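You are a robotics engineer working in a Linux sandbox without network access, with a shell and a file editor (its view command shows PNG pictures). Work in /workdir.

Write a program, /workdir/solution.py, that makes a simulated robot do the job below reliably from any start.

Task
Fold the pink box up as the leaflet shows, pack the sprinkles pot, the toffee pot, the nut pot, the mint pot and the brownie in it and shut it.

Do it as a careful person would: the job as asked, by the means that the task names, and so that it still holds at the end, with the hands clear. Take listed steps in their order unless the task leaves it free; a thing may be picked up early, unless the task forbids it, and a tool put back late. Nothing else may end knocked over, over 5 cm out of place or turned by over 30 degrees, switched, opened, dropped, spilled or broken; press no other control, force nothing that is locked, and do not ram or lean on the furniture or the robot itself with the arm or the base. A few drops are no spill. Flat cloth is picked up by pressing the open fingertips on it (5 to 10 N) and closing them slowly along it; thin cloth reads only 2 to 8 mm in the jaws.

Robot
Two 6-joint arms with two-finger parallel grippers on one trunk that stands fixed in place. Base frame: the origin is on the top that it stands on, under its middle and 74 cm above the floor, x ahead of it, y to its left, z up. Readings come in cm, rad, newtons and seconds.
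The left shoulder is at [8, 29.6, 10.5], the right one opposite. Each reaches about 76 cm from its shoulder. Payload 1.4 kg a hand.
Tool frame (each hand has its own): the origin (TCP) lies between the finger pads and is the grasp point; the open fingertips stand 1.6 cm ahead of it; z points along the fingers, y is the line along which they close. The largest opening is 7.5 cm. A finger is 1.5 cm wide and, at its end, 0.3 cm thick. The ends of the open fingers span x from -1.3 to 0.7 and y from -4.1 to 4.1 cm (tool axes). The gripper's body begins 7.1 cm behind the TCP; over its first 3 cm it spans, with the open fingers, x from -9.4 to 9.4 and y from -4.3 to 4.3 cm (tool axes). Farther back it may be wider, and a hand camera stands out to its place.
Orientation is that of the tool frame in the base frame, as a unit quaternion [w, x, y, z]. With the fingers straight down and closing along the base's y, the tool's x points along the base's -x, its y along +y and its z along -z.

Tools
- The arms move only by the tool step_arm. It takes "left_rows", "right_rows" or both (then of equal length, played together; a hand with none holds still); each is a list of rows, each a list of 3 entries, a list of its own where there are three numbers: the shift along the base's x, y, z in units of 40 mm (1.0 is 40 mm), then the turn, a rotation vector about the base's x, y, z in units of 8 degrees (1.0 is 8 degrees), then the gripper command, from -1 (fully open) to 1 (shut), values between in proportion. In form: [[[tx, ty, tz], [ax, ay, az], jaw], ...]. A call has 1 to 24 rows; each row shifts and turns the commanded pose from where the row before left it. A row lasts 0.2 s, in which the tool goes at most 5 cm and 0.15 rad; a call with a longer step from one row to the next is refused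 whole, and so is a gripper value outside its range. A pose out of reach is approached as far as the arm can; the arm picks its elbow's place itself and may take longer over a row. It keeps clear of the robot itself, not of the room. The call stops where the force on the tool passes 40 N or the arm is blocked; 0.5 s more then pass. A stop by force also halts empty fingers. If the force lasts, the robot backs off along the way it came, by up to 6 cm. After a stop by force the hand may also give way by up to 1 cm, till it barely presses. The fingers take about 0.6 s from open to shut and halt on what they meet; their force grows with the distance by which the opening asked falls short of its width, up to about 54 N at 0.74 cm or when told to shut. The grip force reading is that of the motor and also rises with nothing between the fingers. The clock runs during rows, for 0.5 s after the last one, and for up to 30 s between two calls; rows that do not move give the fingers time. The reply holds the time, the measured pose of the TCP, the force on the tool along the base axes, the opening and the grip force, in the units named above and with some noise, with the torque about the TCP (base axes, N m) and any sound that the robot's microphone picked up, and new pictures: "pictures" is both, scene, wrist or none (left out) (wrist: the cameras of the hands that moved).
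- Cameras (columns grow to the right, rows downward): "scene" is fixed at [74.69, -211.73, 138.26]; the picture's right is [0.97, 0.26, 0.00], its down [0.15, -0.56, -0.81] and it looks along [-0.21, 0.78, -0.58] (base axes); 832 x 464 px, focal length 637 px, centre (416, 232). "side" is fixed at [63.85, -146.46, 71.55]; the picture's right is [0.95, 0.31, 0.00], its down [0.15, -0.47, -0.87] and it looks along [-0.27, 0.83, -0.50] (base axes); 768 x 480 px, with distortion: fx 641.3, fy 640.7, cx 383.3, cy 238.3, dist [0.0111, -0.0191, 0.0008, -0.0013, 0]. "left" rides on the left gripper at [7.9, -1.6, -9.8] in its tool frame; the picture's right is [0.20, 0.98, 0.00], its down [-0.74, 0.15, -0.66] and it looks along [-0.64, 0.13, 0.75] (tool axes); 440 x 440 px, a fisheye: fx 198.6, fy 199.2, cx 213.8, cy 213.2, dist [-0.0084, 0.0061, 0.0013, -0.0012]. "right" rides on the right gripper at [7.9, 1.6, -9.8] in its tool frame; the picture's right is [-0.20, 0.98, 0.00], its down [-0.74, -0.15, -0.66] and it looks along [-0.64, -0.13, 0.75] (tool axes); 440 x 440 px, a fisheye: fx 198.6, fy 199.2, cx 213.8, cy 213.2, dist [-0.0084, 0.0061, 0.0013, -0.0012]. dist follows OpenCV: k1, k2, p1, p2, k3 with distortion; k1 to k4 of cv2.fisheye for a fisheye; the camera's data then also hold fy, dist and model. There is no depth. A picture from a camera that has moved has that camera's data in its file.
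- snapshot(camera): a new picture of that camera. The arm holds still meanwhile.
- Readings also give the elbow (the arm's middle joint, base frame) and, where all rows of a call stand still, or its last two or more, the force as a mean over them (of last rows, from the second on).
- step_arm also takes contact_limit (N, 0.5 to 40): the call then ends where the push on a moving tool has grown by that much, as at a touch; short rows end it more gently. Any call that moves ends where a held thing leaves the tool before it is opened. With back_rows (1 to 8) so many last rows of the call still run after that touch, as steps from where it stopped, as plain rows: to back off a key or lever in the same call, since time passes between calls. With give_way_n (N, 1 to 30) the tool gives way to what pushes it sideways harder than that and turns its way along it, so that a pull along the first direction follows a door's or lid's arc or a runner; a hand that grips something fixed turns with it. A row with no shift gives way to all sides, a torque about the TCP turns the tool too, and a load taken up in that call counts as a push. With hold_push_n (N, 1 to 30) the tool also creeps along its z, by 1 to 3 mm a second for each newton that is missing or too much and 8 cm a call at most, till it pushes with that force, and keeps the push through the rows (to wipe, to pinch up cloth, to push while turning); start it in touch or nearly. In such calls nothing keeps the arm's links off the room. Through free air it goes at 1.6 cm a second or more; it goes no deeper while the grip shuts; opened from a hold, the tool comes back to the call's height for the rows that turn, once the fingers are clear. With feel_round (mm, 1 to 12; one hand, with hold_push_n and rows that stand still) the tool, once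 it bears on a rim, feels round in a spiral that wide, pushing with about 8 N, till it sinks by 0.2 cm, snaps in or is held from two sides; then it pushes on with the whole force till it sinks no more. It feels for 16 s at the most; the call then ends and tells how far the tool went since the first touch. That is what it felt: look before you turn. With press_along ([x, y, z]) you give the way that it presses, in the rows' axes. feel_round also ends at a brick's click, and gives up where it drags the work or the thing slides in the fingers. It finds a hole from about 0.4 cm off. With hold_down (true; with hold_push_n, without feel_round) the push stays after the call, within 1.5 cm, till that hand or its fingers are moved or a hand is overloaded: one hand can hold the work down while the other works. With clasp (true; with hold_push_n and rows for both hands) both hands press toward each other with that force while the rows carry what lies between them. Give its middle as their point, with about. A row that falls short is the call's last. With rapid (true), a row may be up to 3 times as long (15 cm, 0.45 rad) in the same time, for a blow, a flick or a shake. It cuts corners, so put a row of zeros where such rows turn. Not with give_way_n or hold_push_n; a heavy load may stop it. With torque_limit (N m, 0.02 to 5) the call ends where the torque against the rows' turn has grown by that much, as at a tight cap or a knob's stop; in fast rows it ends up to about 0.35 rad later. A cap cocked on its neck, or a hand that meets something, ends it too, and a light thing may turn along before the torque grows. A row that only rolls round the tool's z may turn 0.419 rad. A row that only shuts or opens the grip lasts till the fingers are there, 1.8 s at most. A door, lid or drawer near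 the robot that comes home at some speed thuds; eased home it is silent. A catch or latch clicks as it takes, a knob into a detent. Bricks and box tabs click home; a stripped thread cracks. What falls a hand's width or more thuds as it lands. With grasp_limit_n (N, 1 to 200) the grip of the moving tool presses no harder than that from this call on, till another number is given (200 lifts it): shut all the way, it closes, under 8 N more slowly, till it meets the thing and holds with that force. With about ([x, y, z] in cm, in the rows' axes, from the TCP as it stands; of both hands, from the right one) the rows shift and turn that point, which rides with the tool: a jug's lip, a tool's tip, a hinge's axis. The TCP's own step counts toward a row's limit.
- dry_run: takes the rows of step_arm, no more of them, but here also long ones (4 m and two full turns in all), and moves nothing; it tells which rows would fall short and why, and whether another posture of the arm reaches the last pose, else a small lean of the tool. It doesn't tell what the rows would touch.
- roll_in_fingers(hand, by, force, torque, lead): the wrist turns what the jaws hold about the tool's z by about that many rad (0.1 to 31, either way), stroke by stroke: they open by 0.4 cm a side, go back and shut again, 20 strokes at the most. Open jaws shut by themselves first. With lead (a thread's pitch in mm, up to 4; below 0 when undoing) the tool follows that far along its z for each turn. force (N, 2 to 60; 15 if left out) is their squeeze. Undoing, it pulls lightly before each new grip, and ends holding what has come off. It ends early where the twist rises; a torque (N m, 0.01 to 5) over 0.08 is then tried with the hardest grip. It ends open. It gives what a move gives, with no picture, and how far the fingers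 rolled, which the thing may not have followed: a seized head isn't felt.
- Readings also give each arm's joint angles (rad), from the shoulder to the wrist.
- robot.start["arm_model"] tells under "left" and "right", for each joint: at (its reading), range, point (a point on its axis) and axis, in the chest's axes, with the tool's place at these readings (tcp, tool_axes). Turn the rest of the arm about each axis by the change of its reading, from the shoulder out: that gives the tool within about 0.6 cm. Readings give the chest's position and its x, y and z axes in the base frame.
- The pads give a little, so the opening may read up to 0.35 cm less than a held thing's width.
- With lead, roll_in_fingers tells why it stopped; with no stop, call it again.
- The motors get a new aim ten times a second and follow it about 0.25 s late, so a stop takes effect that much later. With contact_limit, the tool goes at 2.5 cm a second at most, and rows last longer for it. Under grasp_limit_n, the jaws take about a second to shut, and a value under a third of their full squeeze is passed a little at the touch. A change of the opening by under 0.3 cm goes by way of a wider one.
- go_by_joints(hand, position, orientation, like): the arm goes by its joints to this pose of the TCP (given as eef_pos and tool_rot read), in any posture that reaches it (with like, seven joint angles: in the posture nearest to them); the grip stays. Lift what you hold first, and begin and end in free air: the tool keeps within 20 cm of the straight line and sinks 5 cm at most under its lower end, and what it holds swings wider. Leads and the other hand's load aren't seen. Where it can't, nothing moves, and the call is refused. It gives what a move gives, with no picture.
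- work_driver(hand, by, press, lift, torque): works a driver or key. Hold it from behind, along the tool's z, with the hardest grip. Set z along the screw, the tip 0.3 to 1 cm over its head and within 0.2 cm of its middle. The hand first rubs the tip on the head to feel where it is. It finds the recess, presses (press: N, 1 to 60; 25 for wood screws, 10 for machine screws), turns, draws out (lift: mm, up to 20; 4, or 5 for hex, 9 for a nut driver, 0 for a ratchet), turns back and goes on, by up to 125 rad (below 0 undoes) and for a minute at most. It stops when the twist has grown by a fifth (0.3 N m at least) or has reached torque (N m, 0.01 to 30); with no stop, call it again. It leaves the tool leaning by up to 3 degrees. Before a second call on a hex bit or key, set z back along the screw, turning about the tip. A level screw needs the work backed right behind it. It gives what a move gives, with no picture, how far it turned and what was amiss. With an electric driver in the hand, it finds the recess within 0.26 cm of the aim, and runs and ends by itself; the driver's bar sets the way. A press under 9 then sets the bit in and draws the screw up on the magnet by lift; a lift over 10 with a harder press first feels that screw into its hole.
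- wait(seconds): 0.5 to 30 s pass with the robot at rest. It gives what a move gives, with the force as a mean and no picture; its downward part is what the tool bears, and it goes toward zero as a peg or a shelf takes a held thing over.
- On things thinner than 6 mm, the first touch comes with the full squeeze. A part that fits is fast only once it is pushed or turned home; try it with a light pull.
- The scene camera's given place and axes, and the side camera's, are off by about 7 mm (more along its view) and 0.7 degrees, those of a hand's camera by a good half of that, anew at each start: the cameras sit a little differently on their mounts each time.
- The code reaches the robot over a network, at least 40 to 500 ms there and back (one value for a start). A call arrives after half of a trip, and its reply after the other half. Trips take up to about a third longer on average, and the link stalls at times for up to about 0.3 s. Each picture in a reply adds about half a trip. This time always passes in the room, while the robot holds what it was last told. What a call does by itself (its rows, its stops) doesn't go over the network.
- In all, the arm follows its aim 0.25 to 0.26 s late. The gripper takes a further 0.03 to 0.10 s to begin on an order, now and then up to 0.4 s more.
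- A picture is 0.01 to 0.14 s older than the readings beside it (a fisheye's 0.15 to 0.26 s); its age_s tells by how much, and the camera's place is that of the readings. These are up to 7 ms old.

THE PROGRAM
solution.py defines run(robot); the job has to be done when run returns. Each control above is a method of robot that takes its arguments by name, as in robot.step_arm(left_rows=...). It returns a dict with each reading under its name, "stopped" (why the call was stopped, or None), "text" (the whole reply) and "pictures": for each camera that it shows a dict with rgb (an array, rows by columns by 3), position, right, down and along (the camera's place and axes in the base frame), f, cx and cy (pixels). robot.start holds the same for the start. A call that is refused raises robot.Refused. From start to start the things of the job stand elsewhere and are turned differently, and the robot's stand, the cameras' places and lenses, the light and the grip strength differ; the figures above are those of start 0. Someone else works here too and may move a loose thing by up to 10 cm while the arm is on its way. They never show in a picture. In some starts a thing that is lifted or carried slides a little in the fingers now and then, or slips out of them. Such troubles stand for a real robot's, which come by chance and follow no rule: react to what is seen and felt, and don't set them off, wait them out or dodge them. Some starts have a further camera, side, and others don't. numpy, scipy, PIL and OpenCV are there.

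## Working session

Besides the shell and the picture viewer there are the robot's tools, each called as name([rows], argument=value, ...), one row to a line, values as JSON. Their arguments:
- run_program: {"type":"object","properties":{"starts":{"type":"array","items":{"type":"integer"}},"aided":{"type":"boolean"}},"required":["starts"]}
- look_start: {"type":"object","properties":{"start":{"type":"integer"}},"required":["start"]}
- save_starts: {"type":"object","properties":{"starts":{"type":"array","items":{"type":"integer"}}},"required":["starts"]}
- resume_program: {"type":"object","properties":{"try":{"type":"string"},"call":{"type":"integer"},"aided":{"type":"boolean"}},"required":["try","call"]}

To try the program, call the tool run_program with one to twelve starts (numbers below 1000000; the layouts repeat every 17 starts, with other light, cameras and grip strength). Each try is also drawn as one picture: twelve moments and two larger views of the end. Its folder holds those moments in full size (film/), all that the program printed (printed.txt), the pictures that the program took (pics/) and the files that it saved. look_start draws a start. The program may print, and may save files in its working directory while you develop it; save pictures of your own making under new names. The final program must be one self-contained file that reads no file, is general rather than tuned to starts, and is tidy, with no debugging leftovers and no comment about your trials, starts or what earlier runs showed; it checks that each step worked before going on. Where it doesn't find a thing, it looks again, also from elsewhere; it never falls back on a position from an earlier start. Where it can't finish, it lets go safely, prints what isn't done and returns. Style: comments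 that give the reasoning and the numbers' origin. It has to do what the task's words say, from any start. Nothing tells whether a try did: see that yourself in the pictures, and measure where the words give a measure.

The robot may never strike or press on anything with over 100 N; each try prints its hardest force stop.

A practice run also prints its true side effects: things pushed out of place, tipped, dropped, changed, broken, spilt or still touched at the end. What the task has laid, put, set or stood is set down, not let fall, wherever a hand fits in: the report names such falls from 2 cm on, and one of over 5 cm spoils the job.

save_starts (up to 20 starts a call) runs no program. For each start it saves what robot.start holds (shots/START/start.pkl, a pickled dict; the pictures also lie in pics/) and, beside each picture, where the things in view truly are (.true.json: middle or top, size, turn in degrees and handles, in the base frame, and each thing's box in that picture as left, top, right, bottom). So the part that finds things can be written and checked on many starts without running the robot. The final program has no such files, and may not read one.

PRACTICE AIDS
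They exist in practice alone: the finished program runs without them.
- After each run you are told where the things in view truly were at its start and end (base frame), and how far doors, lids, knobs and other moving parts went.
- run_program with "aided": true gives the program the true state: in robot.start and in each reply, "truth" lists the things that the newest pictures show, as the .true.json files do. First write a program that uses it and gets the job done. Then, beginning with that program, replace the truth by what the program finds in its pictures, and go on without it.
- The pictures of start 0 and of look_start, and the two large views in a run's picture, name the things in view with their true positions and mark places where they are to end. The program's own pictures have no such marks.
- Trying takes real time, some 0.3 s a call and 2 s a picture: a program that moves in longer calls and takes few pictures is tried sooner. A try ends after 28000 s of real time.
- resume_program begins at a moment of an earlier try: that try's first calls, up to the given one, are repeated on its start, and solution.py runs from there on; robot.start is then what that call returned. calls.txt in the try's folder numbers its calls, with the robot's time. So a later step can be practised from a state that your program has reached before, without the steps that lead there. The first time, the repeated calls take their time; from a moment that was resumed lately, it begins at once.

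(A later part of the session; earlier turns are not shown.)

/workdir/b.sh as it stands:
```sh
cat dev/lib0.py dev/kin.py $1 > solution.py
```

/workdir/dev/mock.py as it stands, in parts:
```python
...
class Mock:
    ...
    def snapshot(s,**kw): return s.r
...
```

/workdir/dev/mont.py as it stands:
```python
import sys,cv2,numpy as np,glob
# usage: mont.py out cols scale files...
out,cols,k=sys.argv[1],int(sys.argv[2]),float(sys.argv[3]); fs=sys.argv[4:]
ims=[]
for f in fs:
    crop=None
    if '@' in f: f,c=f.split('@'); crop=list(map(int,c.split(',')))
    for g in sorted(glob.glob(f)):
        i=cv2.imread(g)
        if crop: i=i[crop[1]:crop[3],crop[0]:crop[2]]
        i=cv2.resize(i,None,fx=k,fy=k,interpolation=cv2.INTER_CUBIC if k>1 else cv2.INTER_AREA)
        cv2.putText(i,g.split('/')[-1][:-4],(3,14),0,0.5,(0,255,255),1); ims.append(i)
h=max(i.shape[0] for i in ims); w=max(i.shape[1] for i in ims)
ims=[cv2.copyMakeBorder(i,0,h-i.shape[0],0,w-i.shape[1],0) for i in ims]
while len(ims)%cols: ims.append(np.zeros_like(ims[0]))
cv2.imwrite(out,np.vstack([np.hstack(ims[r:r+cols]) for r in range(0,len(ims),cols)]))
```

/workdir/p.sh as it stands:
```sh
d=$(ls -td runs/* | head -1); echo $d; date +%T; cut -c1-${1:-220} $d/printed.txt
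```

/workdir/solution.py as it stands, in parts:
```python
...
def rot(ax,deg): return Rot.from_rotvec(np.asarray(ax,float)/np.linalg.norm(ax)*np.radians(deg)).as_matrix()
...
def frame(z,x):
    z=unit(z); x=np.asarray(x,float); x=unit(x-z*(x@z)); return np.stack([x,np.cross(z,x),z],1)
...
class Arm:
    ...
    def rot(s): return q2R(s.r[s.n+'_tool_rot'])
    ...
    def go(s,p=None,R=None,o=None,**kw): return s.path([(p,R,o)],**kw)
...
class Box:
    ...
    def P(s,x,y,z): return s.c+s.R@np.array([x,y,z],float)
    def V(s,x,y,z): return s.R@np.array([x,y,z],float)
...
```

```bash
cd /workdir; sh p.sh 150| head -22 
```

```text
runs/012_start8
18:14:15
--- pinch -4 10 -0.3
low          t=3.0 r cmd[ 31.65 -28.86   2.33] err[-0.26  0.22 -0.11] rerr[0.6 0.7 1. ] F[-1.0, 0.3, 1.5] o=7.52 g=0.0  
press        t=4.2 r cmd[ 31.65 -28.86   1.53] err[0.   0.2  0.26] rerr[0.7 0.5 0.5] F[-0.9, -1.2, 7.9] o=7.51 g=0.1  
close        t=5.6 r cmd[ 31.41 -29.24   1.07] err[0.12 0.42 0.56] rerr[ 1.2 -0.1 -0.3] F[4.2, 3.9, 21.1] o=6.24 g=0.1  
     truth: BOX [24.2, -37.0, 0.2] yaw 58.0 tilt 0
tilt4        t=7.1 r cmd[ 31.24 -29.51   1.52] err[0.18 0.39 0.52] rerr[ 1.3 -0.1 -1.3] F[4.0, 2.0, 20.2] o=6.05 g=0.1  
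     truth: BOX [24.2, -37.0, 0.2] yaw 58.0 tilt 0
tilt12       t=8.8 r cmd[ 31.09 -29.75   1.93] err[0.14 0.34 0.44] rerr[ 0.9  0.2 -1.4] F[2.6, 0.0, 14.7] o=5.65 g=0.2  
     truth: BOX [24.2, -37.0, 0.2] yaw 58.0 tilt 0
tilt20       t=10.1 r cmd[ 30.91 -30.04   2.3 ] err[0.17 0.42 0.43] rerr[ 1.2  0.2 -1.2] F[1.2, -0.7, 12.8] o=5.65 g=0.1  
     truth: BOX [24.2, -37.0, 0.2] yaw 58.0 tilt 0
tilt30       t=11.5 r cmd[ 30.65 -30.45   2.69] err[0.22 0.43 0.41] rerr[ 1.3  0.4 -1.2] F[0.4, -0.8, 7.2] o=5.65 g=0.0  
     truth: BOX [24.2, -37.0, 0.2] yaw 58.0 tilt 0
up           t=13.6 r cmd[ 31.59 -28.94   5.6 ] err[ 0.37  0.35 -0.09] rerr[ 1.6 -1.1  1. ] F[-1.6, -0.5, -0.6] o=7.46 g=0.1  
     truth: BOX [24.1, -37.1, 0.2] yaw 58.0 tilt 0
--- pinch -4 18 -0.6
low          t=14.6 r cmd[ 31.55 -28.96   2.33] err[-0.31  0.11  0.23] rerr[0.8 0.8 0.3] F[-0.5, -0.6, 0.9] o=7.46 g=0.0  
press        t=15.8 r cmd[ 31.55 -28.96   1.53] err[-0.16  0.09  0.22] rerr[0.7 0.5 0.1] F[-0.7, -1.4, 8.2] o=7.44 g=0.0  
close        t=17.3 r cmd[ 31.31 -29.34   0.77] err[-0.09  0.36  0.7 ] rerr[ 1.1  0.3 -0.3] F[2.9, 2.0, 23.4] o=6.29 g=0.5  
     truth: BOX [24.2, -37.0, 0.2] yaw 58.0 tilt 0
```

```bash
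cd /workdir
cat > dev/e1.py <<'EOF'
import pickle
def run(robot):
    a=Arm(robot,'right'); b=Box(robot.start); log=[robot.start]
    rng=np.random.default_rng(1)
    def R_(pitch,lean,roll): return rot(b.V(0,-1,0),lean)@rot(b.V(-1,0,0),pitch)@frame(-Z,b.V(0,1,0))@rot(Z,roll)
    views=[(0,0,12,0,0,0),(0,-10,12,10,0,0),(0,-16,8,5,0,0),(0,-6,22,30,0,0),(4,6,13,0,0,0),(4,10,10,0,0,-30),(8,14,10,0,0,-50),(8,14,10,0,10,-100),(6,2,10,5,-20,-60),(10,0,6,10,-35,0),(10,0,6,0,30,0),(0,-8,8,0,0,60),(0,-12,6,10,0,85),(0,-12,6,40,0,85),(-8,-4,6,15,30,0),(-8,-4,6,15,-30,0),(0,-10,6,10,0,-70),(0,0,12,0,0,0)]
    for x,y,z,pi,le,ro in views:
        r=a.go(b.P(x,y,z),R_(pi,le,ro),tag=f'{x},{y},{z}')
        r=dict(r); s=robot.snapshot(camera='right'); r['pictures']=s['pictures']; r['truth']=s.get('truth'); log.append(r)
    pickle.dump(log,open('log.pkl','wb'))
EOF
sh b.sh dev/e1.py; python3 dev/mock.py 9;  python3 dev/mock.py 16; rm -f log.pkl
```

```text
   !! margin -0.04 [ 33.34 -20.41   6.  ] [0.46 0.6  1.44 1.57 2.01 1.12] | 10,0,6      
mock done
   !! margin -0.06 [ 32.82 -19.51   6.  ] [0.48 0.61 1.43 1.6  1.98 1.17] | 10,0,6      
mock done
```

```bash
cd /workdir && ls && cat dev/lib0.py dev/kin.py dev/e1.py dev/cam.py dev/mock.py
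```

```text
b.sh
dev
p.sh
pics
runs
shots
solution.py
start0
import numpy as np, cv2, math, time
from scipy.spatial.transform import Rotation as Rot
np.set_printoptions(precision=2,suppress=True,linewidth=200)
def q2R(q): return Rot.from_quat([q[1],q[2],q[3],q[0]]).as_matrix()
def R2q(R):
    q=Rot.from_matrix(R).as_quat(); return [float(q[3]),float(q[0]),float(q[1]),float(q[2])]
def rot(ax,deg): return Rot.from_rotvec(np.asarray(ax,float)/np.linalg.norm(ax)*np.radians(deg)).as_matrix()
def unit(v): v=np.asarray(v,float); return v/np.linalg.norm(v)
def frame(z,x):
    z=unit(z); x=np.asarray(x,float); x=unit(x-z*(x@z)); return np.stack([x,np.cross(z,x),z],1)
X,Y,Z=np.eye(3)
class Arm:
    def __init__(s,robot,name):
        s.robot=robot; s.n=name; s.r=robot.start; s.sync(); s.jaw=s.jaw_of(s.r[name+'_opening'])
    def jaw_of(s,o): return float(np.clip(1-2*o/7.5,-1,1))
    def sync(s): s.p=s.pos(); s.R=s.rot()
    def pos(s): return np.array(s.r[s.n+'_eef_pos'])
    def rot(s): return q2R(s.r[s.n+'_tool_rot'])
    def rows(s,way,v=3.0,w=7.0):
        rows=[]
        for p,R,o in way:
            p=s.p if p is None else np.asarray(p,float); R=s.R if R is None else R
            j=s.jaw if o is None else s.jaw_of(o)
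            d=p-s.p; rv=np.degrees(Rot.from_matrix(R@s.R.T).as_rotvec())
            n=max(1,int(np.ceil(max(np.linalg.norm(d)/v,np.linalg.norm(rv)/w))))
            for i in range(n):
                m=margin(s.n,s.p+d*(i+1)/n,Rot.from_rotvec(np.radians(rv)*(i+1)/n).as_matrix()@s.R)
                if m<0.02 and i==n-1: print('   !! margin',round(m,2),s.p+d*(i+1)/n,ik(s.n,s.p+d*(i+1)/n,Rot.from_rotvec(np.radians(rv)*(i+1)/n).as_matrix()@s.R))
                rows.append([(d/n/4).tolist(),(rv/n/8).tolist(),s.jaw+(j-s.jaw)*(i+1)/n])
            s.p,s.R,s.jaw=p,R,j
        return rows
    def path(s,way,v=3.0,w=7.0,tag='',pictures='none',**kw):
        rows=s.rows(way,v,w)
        while rows:
            part,rows=rows[:24],rows[24:]
            s.r=s.robot.step_arm(**{s.n+'_rows':part},pictures='none' if rows else pictures,**kw)
            if s.r['stopped']: break
        s.show(tag)
        if s.r['stopped']: s.sync()
        return s.r
    def go(s,p=None,R=None,o=None,**kw): return s.path([(p,R,o)],**kw)
    def show(s,tag=''):
        r=s.r; n=s.n
        e=np.degrees(Rot.from_matrix(s.rot()@s.R.T).as_rotvec())
        print(f"{tag:12s} t={r['clock']:.1f} {n[0]} cmd{s.p} err{s.pos()-s.p} rerr{e.round(1)} F{r[n+'_wrist_force']} o={r[n+'_opening']} g={r[n+'_grip_force']} {(r['stopped'] or '')[:110]}", [l for l in r['text'].split('\n') if not l.startswith(('left_','right_','chest','clock')) and 'allow a turn' not in l and not l.startswith('stop')] or '')
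def parts(r):
    out=[]
    for t in r.get('truth',[]):
        if 'moves' in t and abs(t['now'])>0.4: out.append(f"{t['name'][9:]}={t['now']:.1f}")
        elif t['name']=='pink box': out.append(f"BOX {t['centre']} yaw {t['yaw']} tilt {t['tilt']}")
    print('     truth:',', '.join(out))
class Box:
    def __init__(s,r): s.update(r)
    def update(s,r):
        for t in r.get('truth',[]):
            if t['name']=='pink box':
                s.c=np.array([t['centre'][0],t['centre'][1],0.]); s.yaw=t['yaw']; s.R=rot(Z,s.yaw)
    def P(s,x,y,z): return s.c+s.R@np.array([x,y,z],float)
    def V(s,x,y,z): return s.R@np.array([x,y,z],float)
import numpy as np
from scipy.spatial.transform import Rotation as Rot
def fk(model,q):
    R=np.eye(3); t=np.zeros(3)
    for i in range(7):
        ax=np.array(model['axis'][i]); 
        if not ax.any(): continue
        ax=ax/np.linalg.norm(ax); p=np.array(model['point'][i])
        Ri=Rot.from_rotvec(ax*(q[i]-model['at'][i])).as_matrix()
        t=R@(p-Ri@p)+t; R=R@Ri
    return R@np.array(model['tcp'])+t+[0,0,10.5], R@np.array(model['tool_axes']).T
import math
LO=np.array([-2.583,-1.536,0.035,-1.536,0.035,-2.059]); HI=np.array([3.019,2.059,3.054,1.536,3.107,2.059])
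def ik(hand,p,R):
    """joint angles (6) or None; and margin"""
    s=1 if hand=='right' else -1
    M=np.diag([1,s,1.]); p=M@np.asarray(p,float); R=M@R@M
    W=p-16.62*R[:,2]-4.4*R[:,0]-np.array([6,-30,10.5])
    q1=math.atan2(W[1],W[0]); c,sn=math.cos(q1),math.sin(q1)
    A=np.array([[c,sn,0],[-sn,c,0],[0,0,1]]); W=A@W; Rl=A@R; z=Rl[:,2]
    pitch=math.atan2(z[0],z[2])%(2*math.pi)
    q5=math.pi/2-math.asin(z[1])
    u=W[0]-2-7.4*math.sin(pitch); v=W[2]-7.4*math.cos(pitch)
    d=math.hypot(u,v); l1,l2=26.4,25.224
    ce=(d*d-l1*l1-l2*l2)/(2*l1*l2)
    if abs(ce)>1: return None
    e=math.acos(ce); q2=math.atan2(u,v)-math.atan2(l2*math.sin(e),l1+l2*ce); q3=e+0.2402
    q4=pitch-q2-q3
    x0=np.array([math.cos(pitch),0,-math.sin(pitch)]); y0=np.cross(z,x0)
    q6=math.atan2(Rl[:,0]@y0,Rl[:,0]@x0)
    return np.array([q1,q2,q3,q4,q5,q6])
def margin(hand,p,R):
    q=ik(hand,p,R)
    if q is None: return -9
    return min((q-LO).min(),(HI-q).min(),q[2]-0.2402)
import pickle
def run(robot):
    a=Arm(robot,'right'); b=Box(robot.start); log=[robot.start]
    rng=np.random.default_rng(1)
    def R_(pitch,lean,roll): return rot(b.V(0,-1,0),lean)@rot(b.V(-1,0,0),pitch)@frame(-Z,b.V(0,1,0))@rot(Z,roll)
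    views=[(0,0,12,0,0,0),(0,-10,12,10,0,0),(0,-16,8,5,0,0),(0,-6,22,30,0,0),(4,6,13,0,0,0),(4,10,10,0,0,-30),(8,14,10,0,0,-50),(8,14,10,0,10,-100),(6,2,10,5,-20,-60),(10,0,6,10,-35,0),(10,0,6,0,30,0),(0,-8,8,0,0,60),(0,-12,6,10,0,85),(0,-12,6,40,0,85),(-8,-4,6,15,30,0),(-8,-4,6,15,-30,0),(0,-10,6,10,0,-70),(0,0,12,0,0,0)]
    for x,y,z,pi,le,ro in views:
        r=a.go(b.P(x,y,z),R_(pi,le,ro),tag=f'{x},{y},{z}')
        r=dict(r); s=robot.snapshot(camera='right'); r['pictures']=s['pictures']; r['truth']=s.get('truth'); log.append(r)
    pickle.dump(log,open('log.pkl','wb'))
import numpy as np, json, glob, pickle, cv2
def project(cam, P):
    P=np.asarray(P,float)-np.asarray(cam['position'])
    x=P@np.asarray(cam['right']); y=P@np.asarray(cam['down']); z=P@np.asarray(cam['along'])
    fx=cam['f']; fy=cam.get('fy',fx); m=cam.get('model')
    if m=='fisheye':
        r=np.hypot(x,y)+1e-9; t=np.arctan2(r,z); k=cam['dist']
        td=t*(1+k[0]*t**2+k[1]*t**4+k[2]*t**6+k[3]*t**8); a=x/r*td; b=y/r*td
    else:
        z=np.maximum(z,1e-3); a=x/z; b=y/z
        if m=='radial':
            k1,k2,p1,p2,k3=cam['dist']; r2=np.minimum(a*a+b*b,1.5); s=1+k1*r2+k2*r2**2+k3*r2**3
            a,b=a*s+2*p1*a*b+p2*(r2+2*a*a), b*s+p1*(r2+2*b*b)+2*p2*a*b
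    return np.stack([cam['cx']+fx*a,cam['cy']+fy*b],-1)
def truth(s):
    th={}
    for f in glob.glob(f'shots/{s}/pics/*.true.json'):
        for t in json.load(open(f))['things']: th[t['name']]=t
    return th
def start(s): return pickle.load(open(f'shots/{s}/start.pkl','rb'))
def topview(cam,x0=-30,x1=90,y0=-90,y1=90,k=4,z=0):
    X,Y=np.meshgrid(np.arange(x1,x0,-1/k),np.arange(y1,y0,-1/k),indexing='ij')
    uv=project(cam,np.stack([X,Y,np.full_like(X,z)],-1)).astype(np.float32)
    return cv2.remap(cam['rgb'],uv[...,0],uv[...,1],cv2.INTER_LINEAR)
import sys,copy; sys.path.insert(0,'dev'); sys.path.insert(0,'.')
import numpy as np, cam
from scipy.spatial.transform import Rotation as Rot
class Mock:
    class Refused(Exception): pass
    def __init__(s,n,box=None):
        s.start=cam.start(n); s.start['truth']=list(cam.truth(n).values()); s.r=dict(s.start); s.r['text']=''
        if box:
            for t in s.start['truth']:
                if t['name']=='pink box': t['centre']=[box[0],box[1],0.2]; t['yaw']=box[2]
    def step_arm(s,**kw):
        s.r=dict(s.r)
        for h in ('left','right'):
            for t,a,j in kw.get(h+'_rows') or []:
                s.r[h+'_eef_pos']=list(np.array(s.r[h+'_eef_pos'])+4*np.array(t))
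                q=s.r[h+'_tool_rot']; q=(Rot.from_rotvec(np.radians(a)*8)*Rot.from_quat([q[1],q[2],q[3],q[0]])).as_quat()
                s.r[h+'_tool_rot']=[q[3],q[0],q[1],q[2]]
        return s.r
    def snapshot(s,**kw): return s.r
    def wait(s,**kw): return s.r
import io,contextlib,solution
f=io.StringIO()
with contextlib.redirect_stdout(f): solution.run(Mock(int(sys.argv[1]),list(map(float,sys.argv[2:])) or None))
L=f.getvalue().split('\n')
for i,l in enumerate(L):
    if '!!' in l: print(l, '|', next(x[:12] for x in L[i:] if '!!' not in x))
print('mock done')
```

View /workdir/start0/pics/000_scene.png

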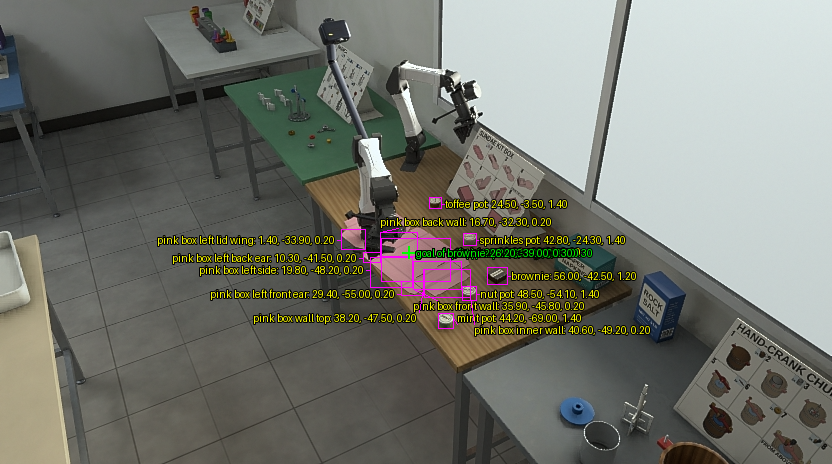

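```bash
cd /workdir && sed -i 's/(10,0,6,10,-35,0)/(10,0,6,22,-35,0)/' dev/e1.py && sh b.sh dev/e1.py && python3 dev/mock.py 9; python3 dev/mock.py 16; python3 dev/mock.py 8;  python3 dev/mock.py 3; cat b.sh p.sh dev/mont.py
```

```text
mock done
   !! margin 0.02 [ 32.82 -19.51   6.  ] [0.56 0.54 1.54 1.52 2.14 1.22] | 10,0,6      
mock done
mock done
mock done
cat dev/lib0.py dev/kin.py $1 > solution.py
d=$(ls -td runs/* | head -1); echo $d; date +%T; cut -c1-${1:-220} $d/printed.txt
import sys,cv2,numpy as np,glob
# usage: mont.py out cols scale files...
out,cols,k=sys.argv[1],int(sys.argv[2]),float(sys.argv[3]); fs=sys.argv[4:]
ims=[]
for f in fs:
    crop=None
    if '@' in f: f,c=f.split('@'); crop=list(map(int,c.split(',')))
    for g in sorted(glob.glob(f)):
        i=cv2.imread(g)
        if crop: i=i[crop[1]:crop[3],crop[0]:crop[2]]
        i=cv2.resize(i,None,fx=k,fy=k,interpolation=cv2.INTER_CUBIC if k>1 else cv2.INTER_AREA)
        cv2.putText(i,g.split('/')[-1][:-4],(3,14),0,0.5,(0,255,255),1); ims.append(i)
h=max(i.shape[0] for i in ims); w=max(i.shape[1] for i in ims)
ims=[cv2.copyMakeBorder(i,0,h-i.shape[0],0,w-i.shape[1],0) for i in ims]
while len(ims)%cols: ims.append(np.zeros_like(ims[0]))
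cv2.imwrite(out,np.vstack([np.hstack(ims[r:r+cols]) for r in range(0,len(ims),cols)]))
```

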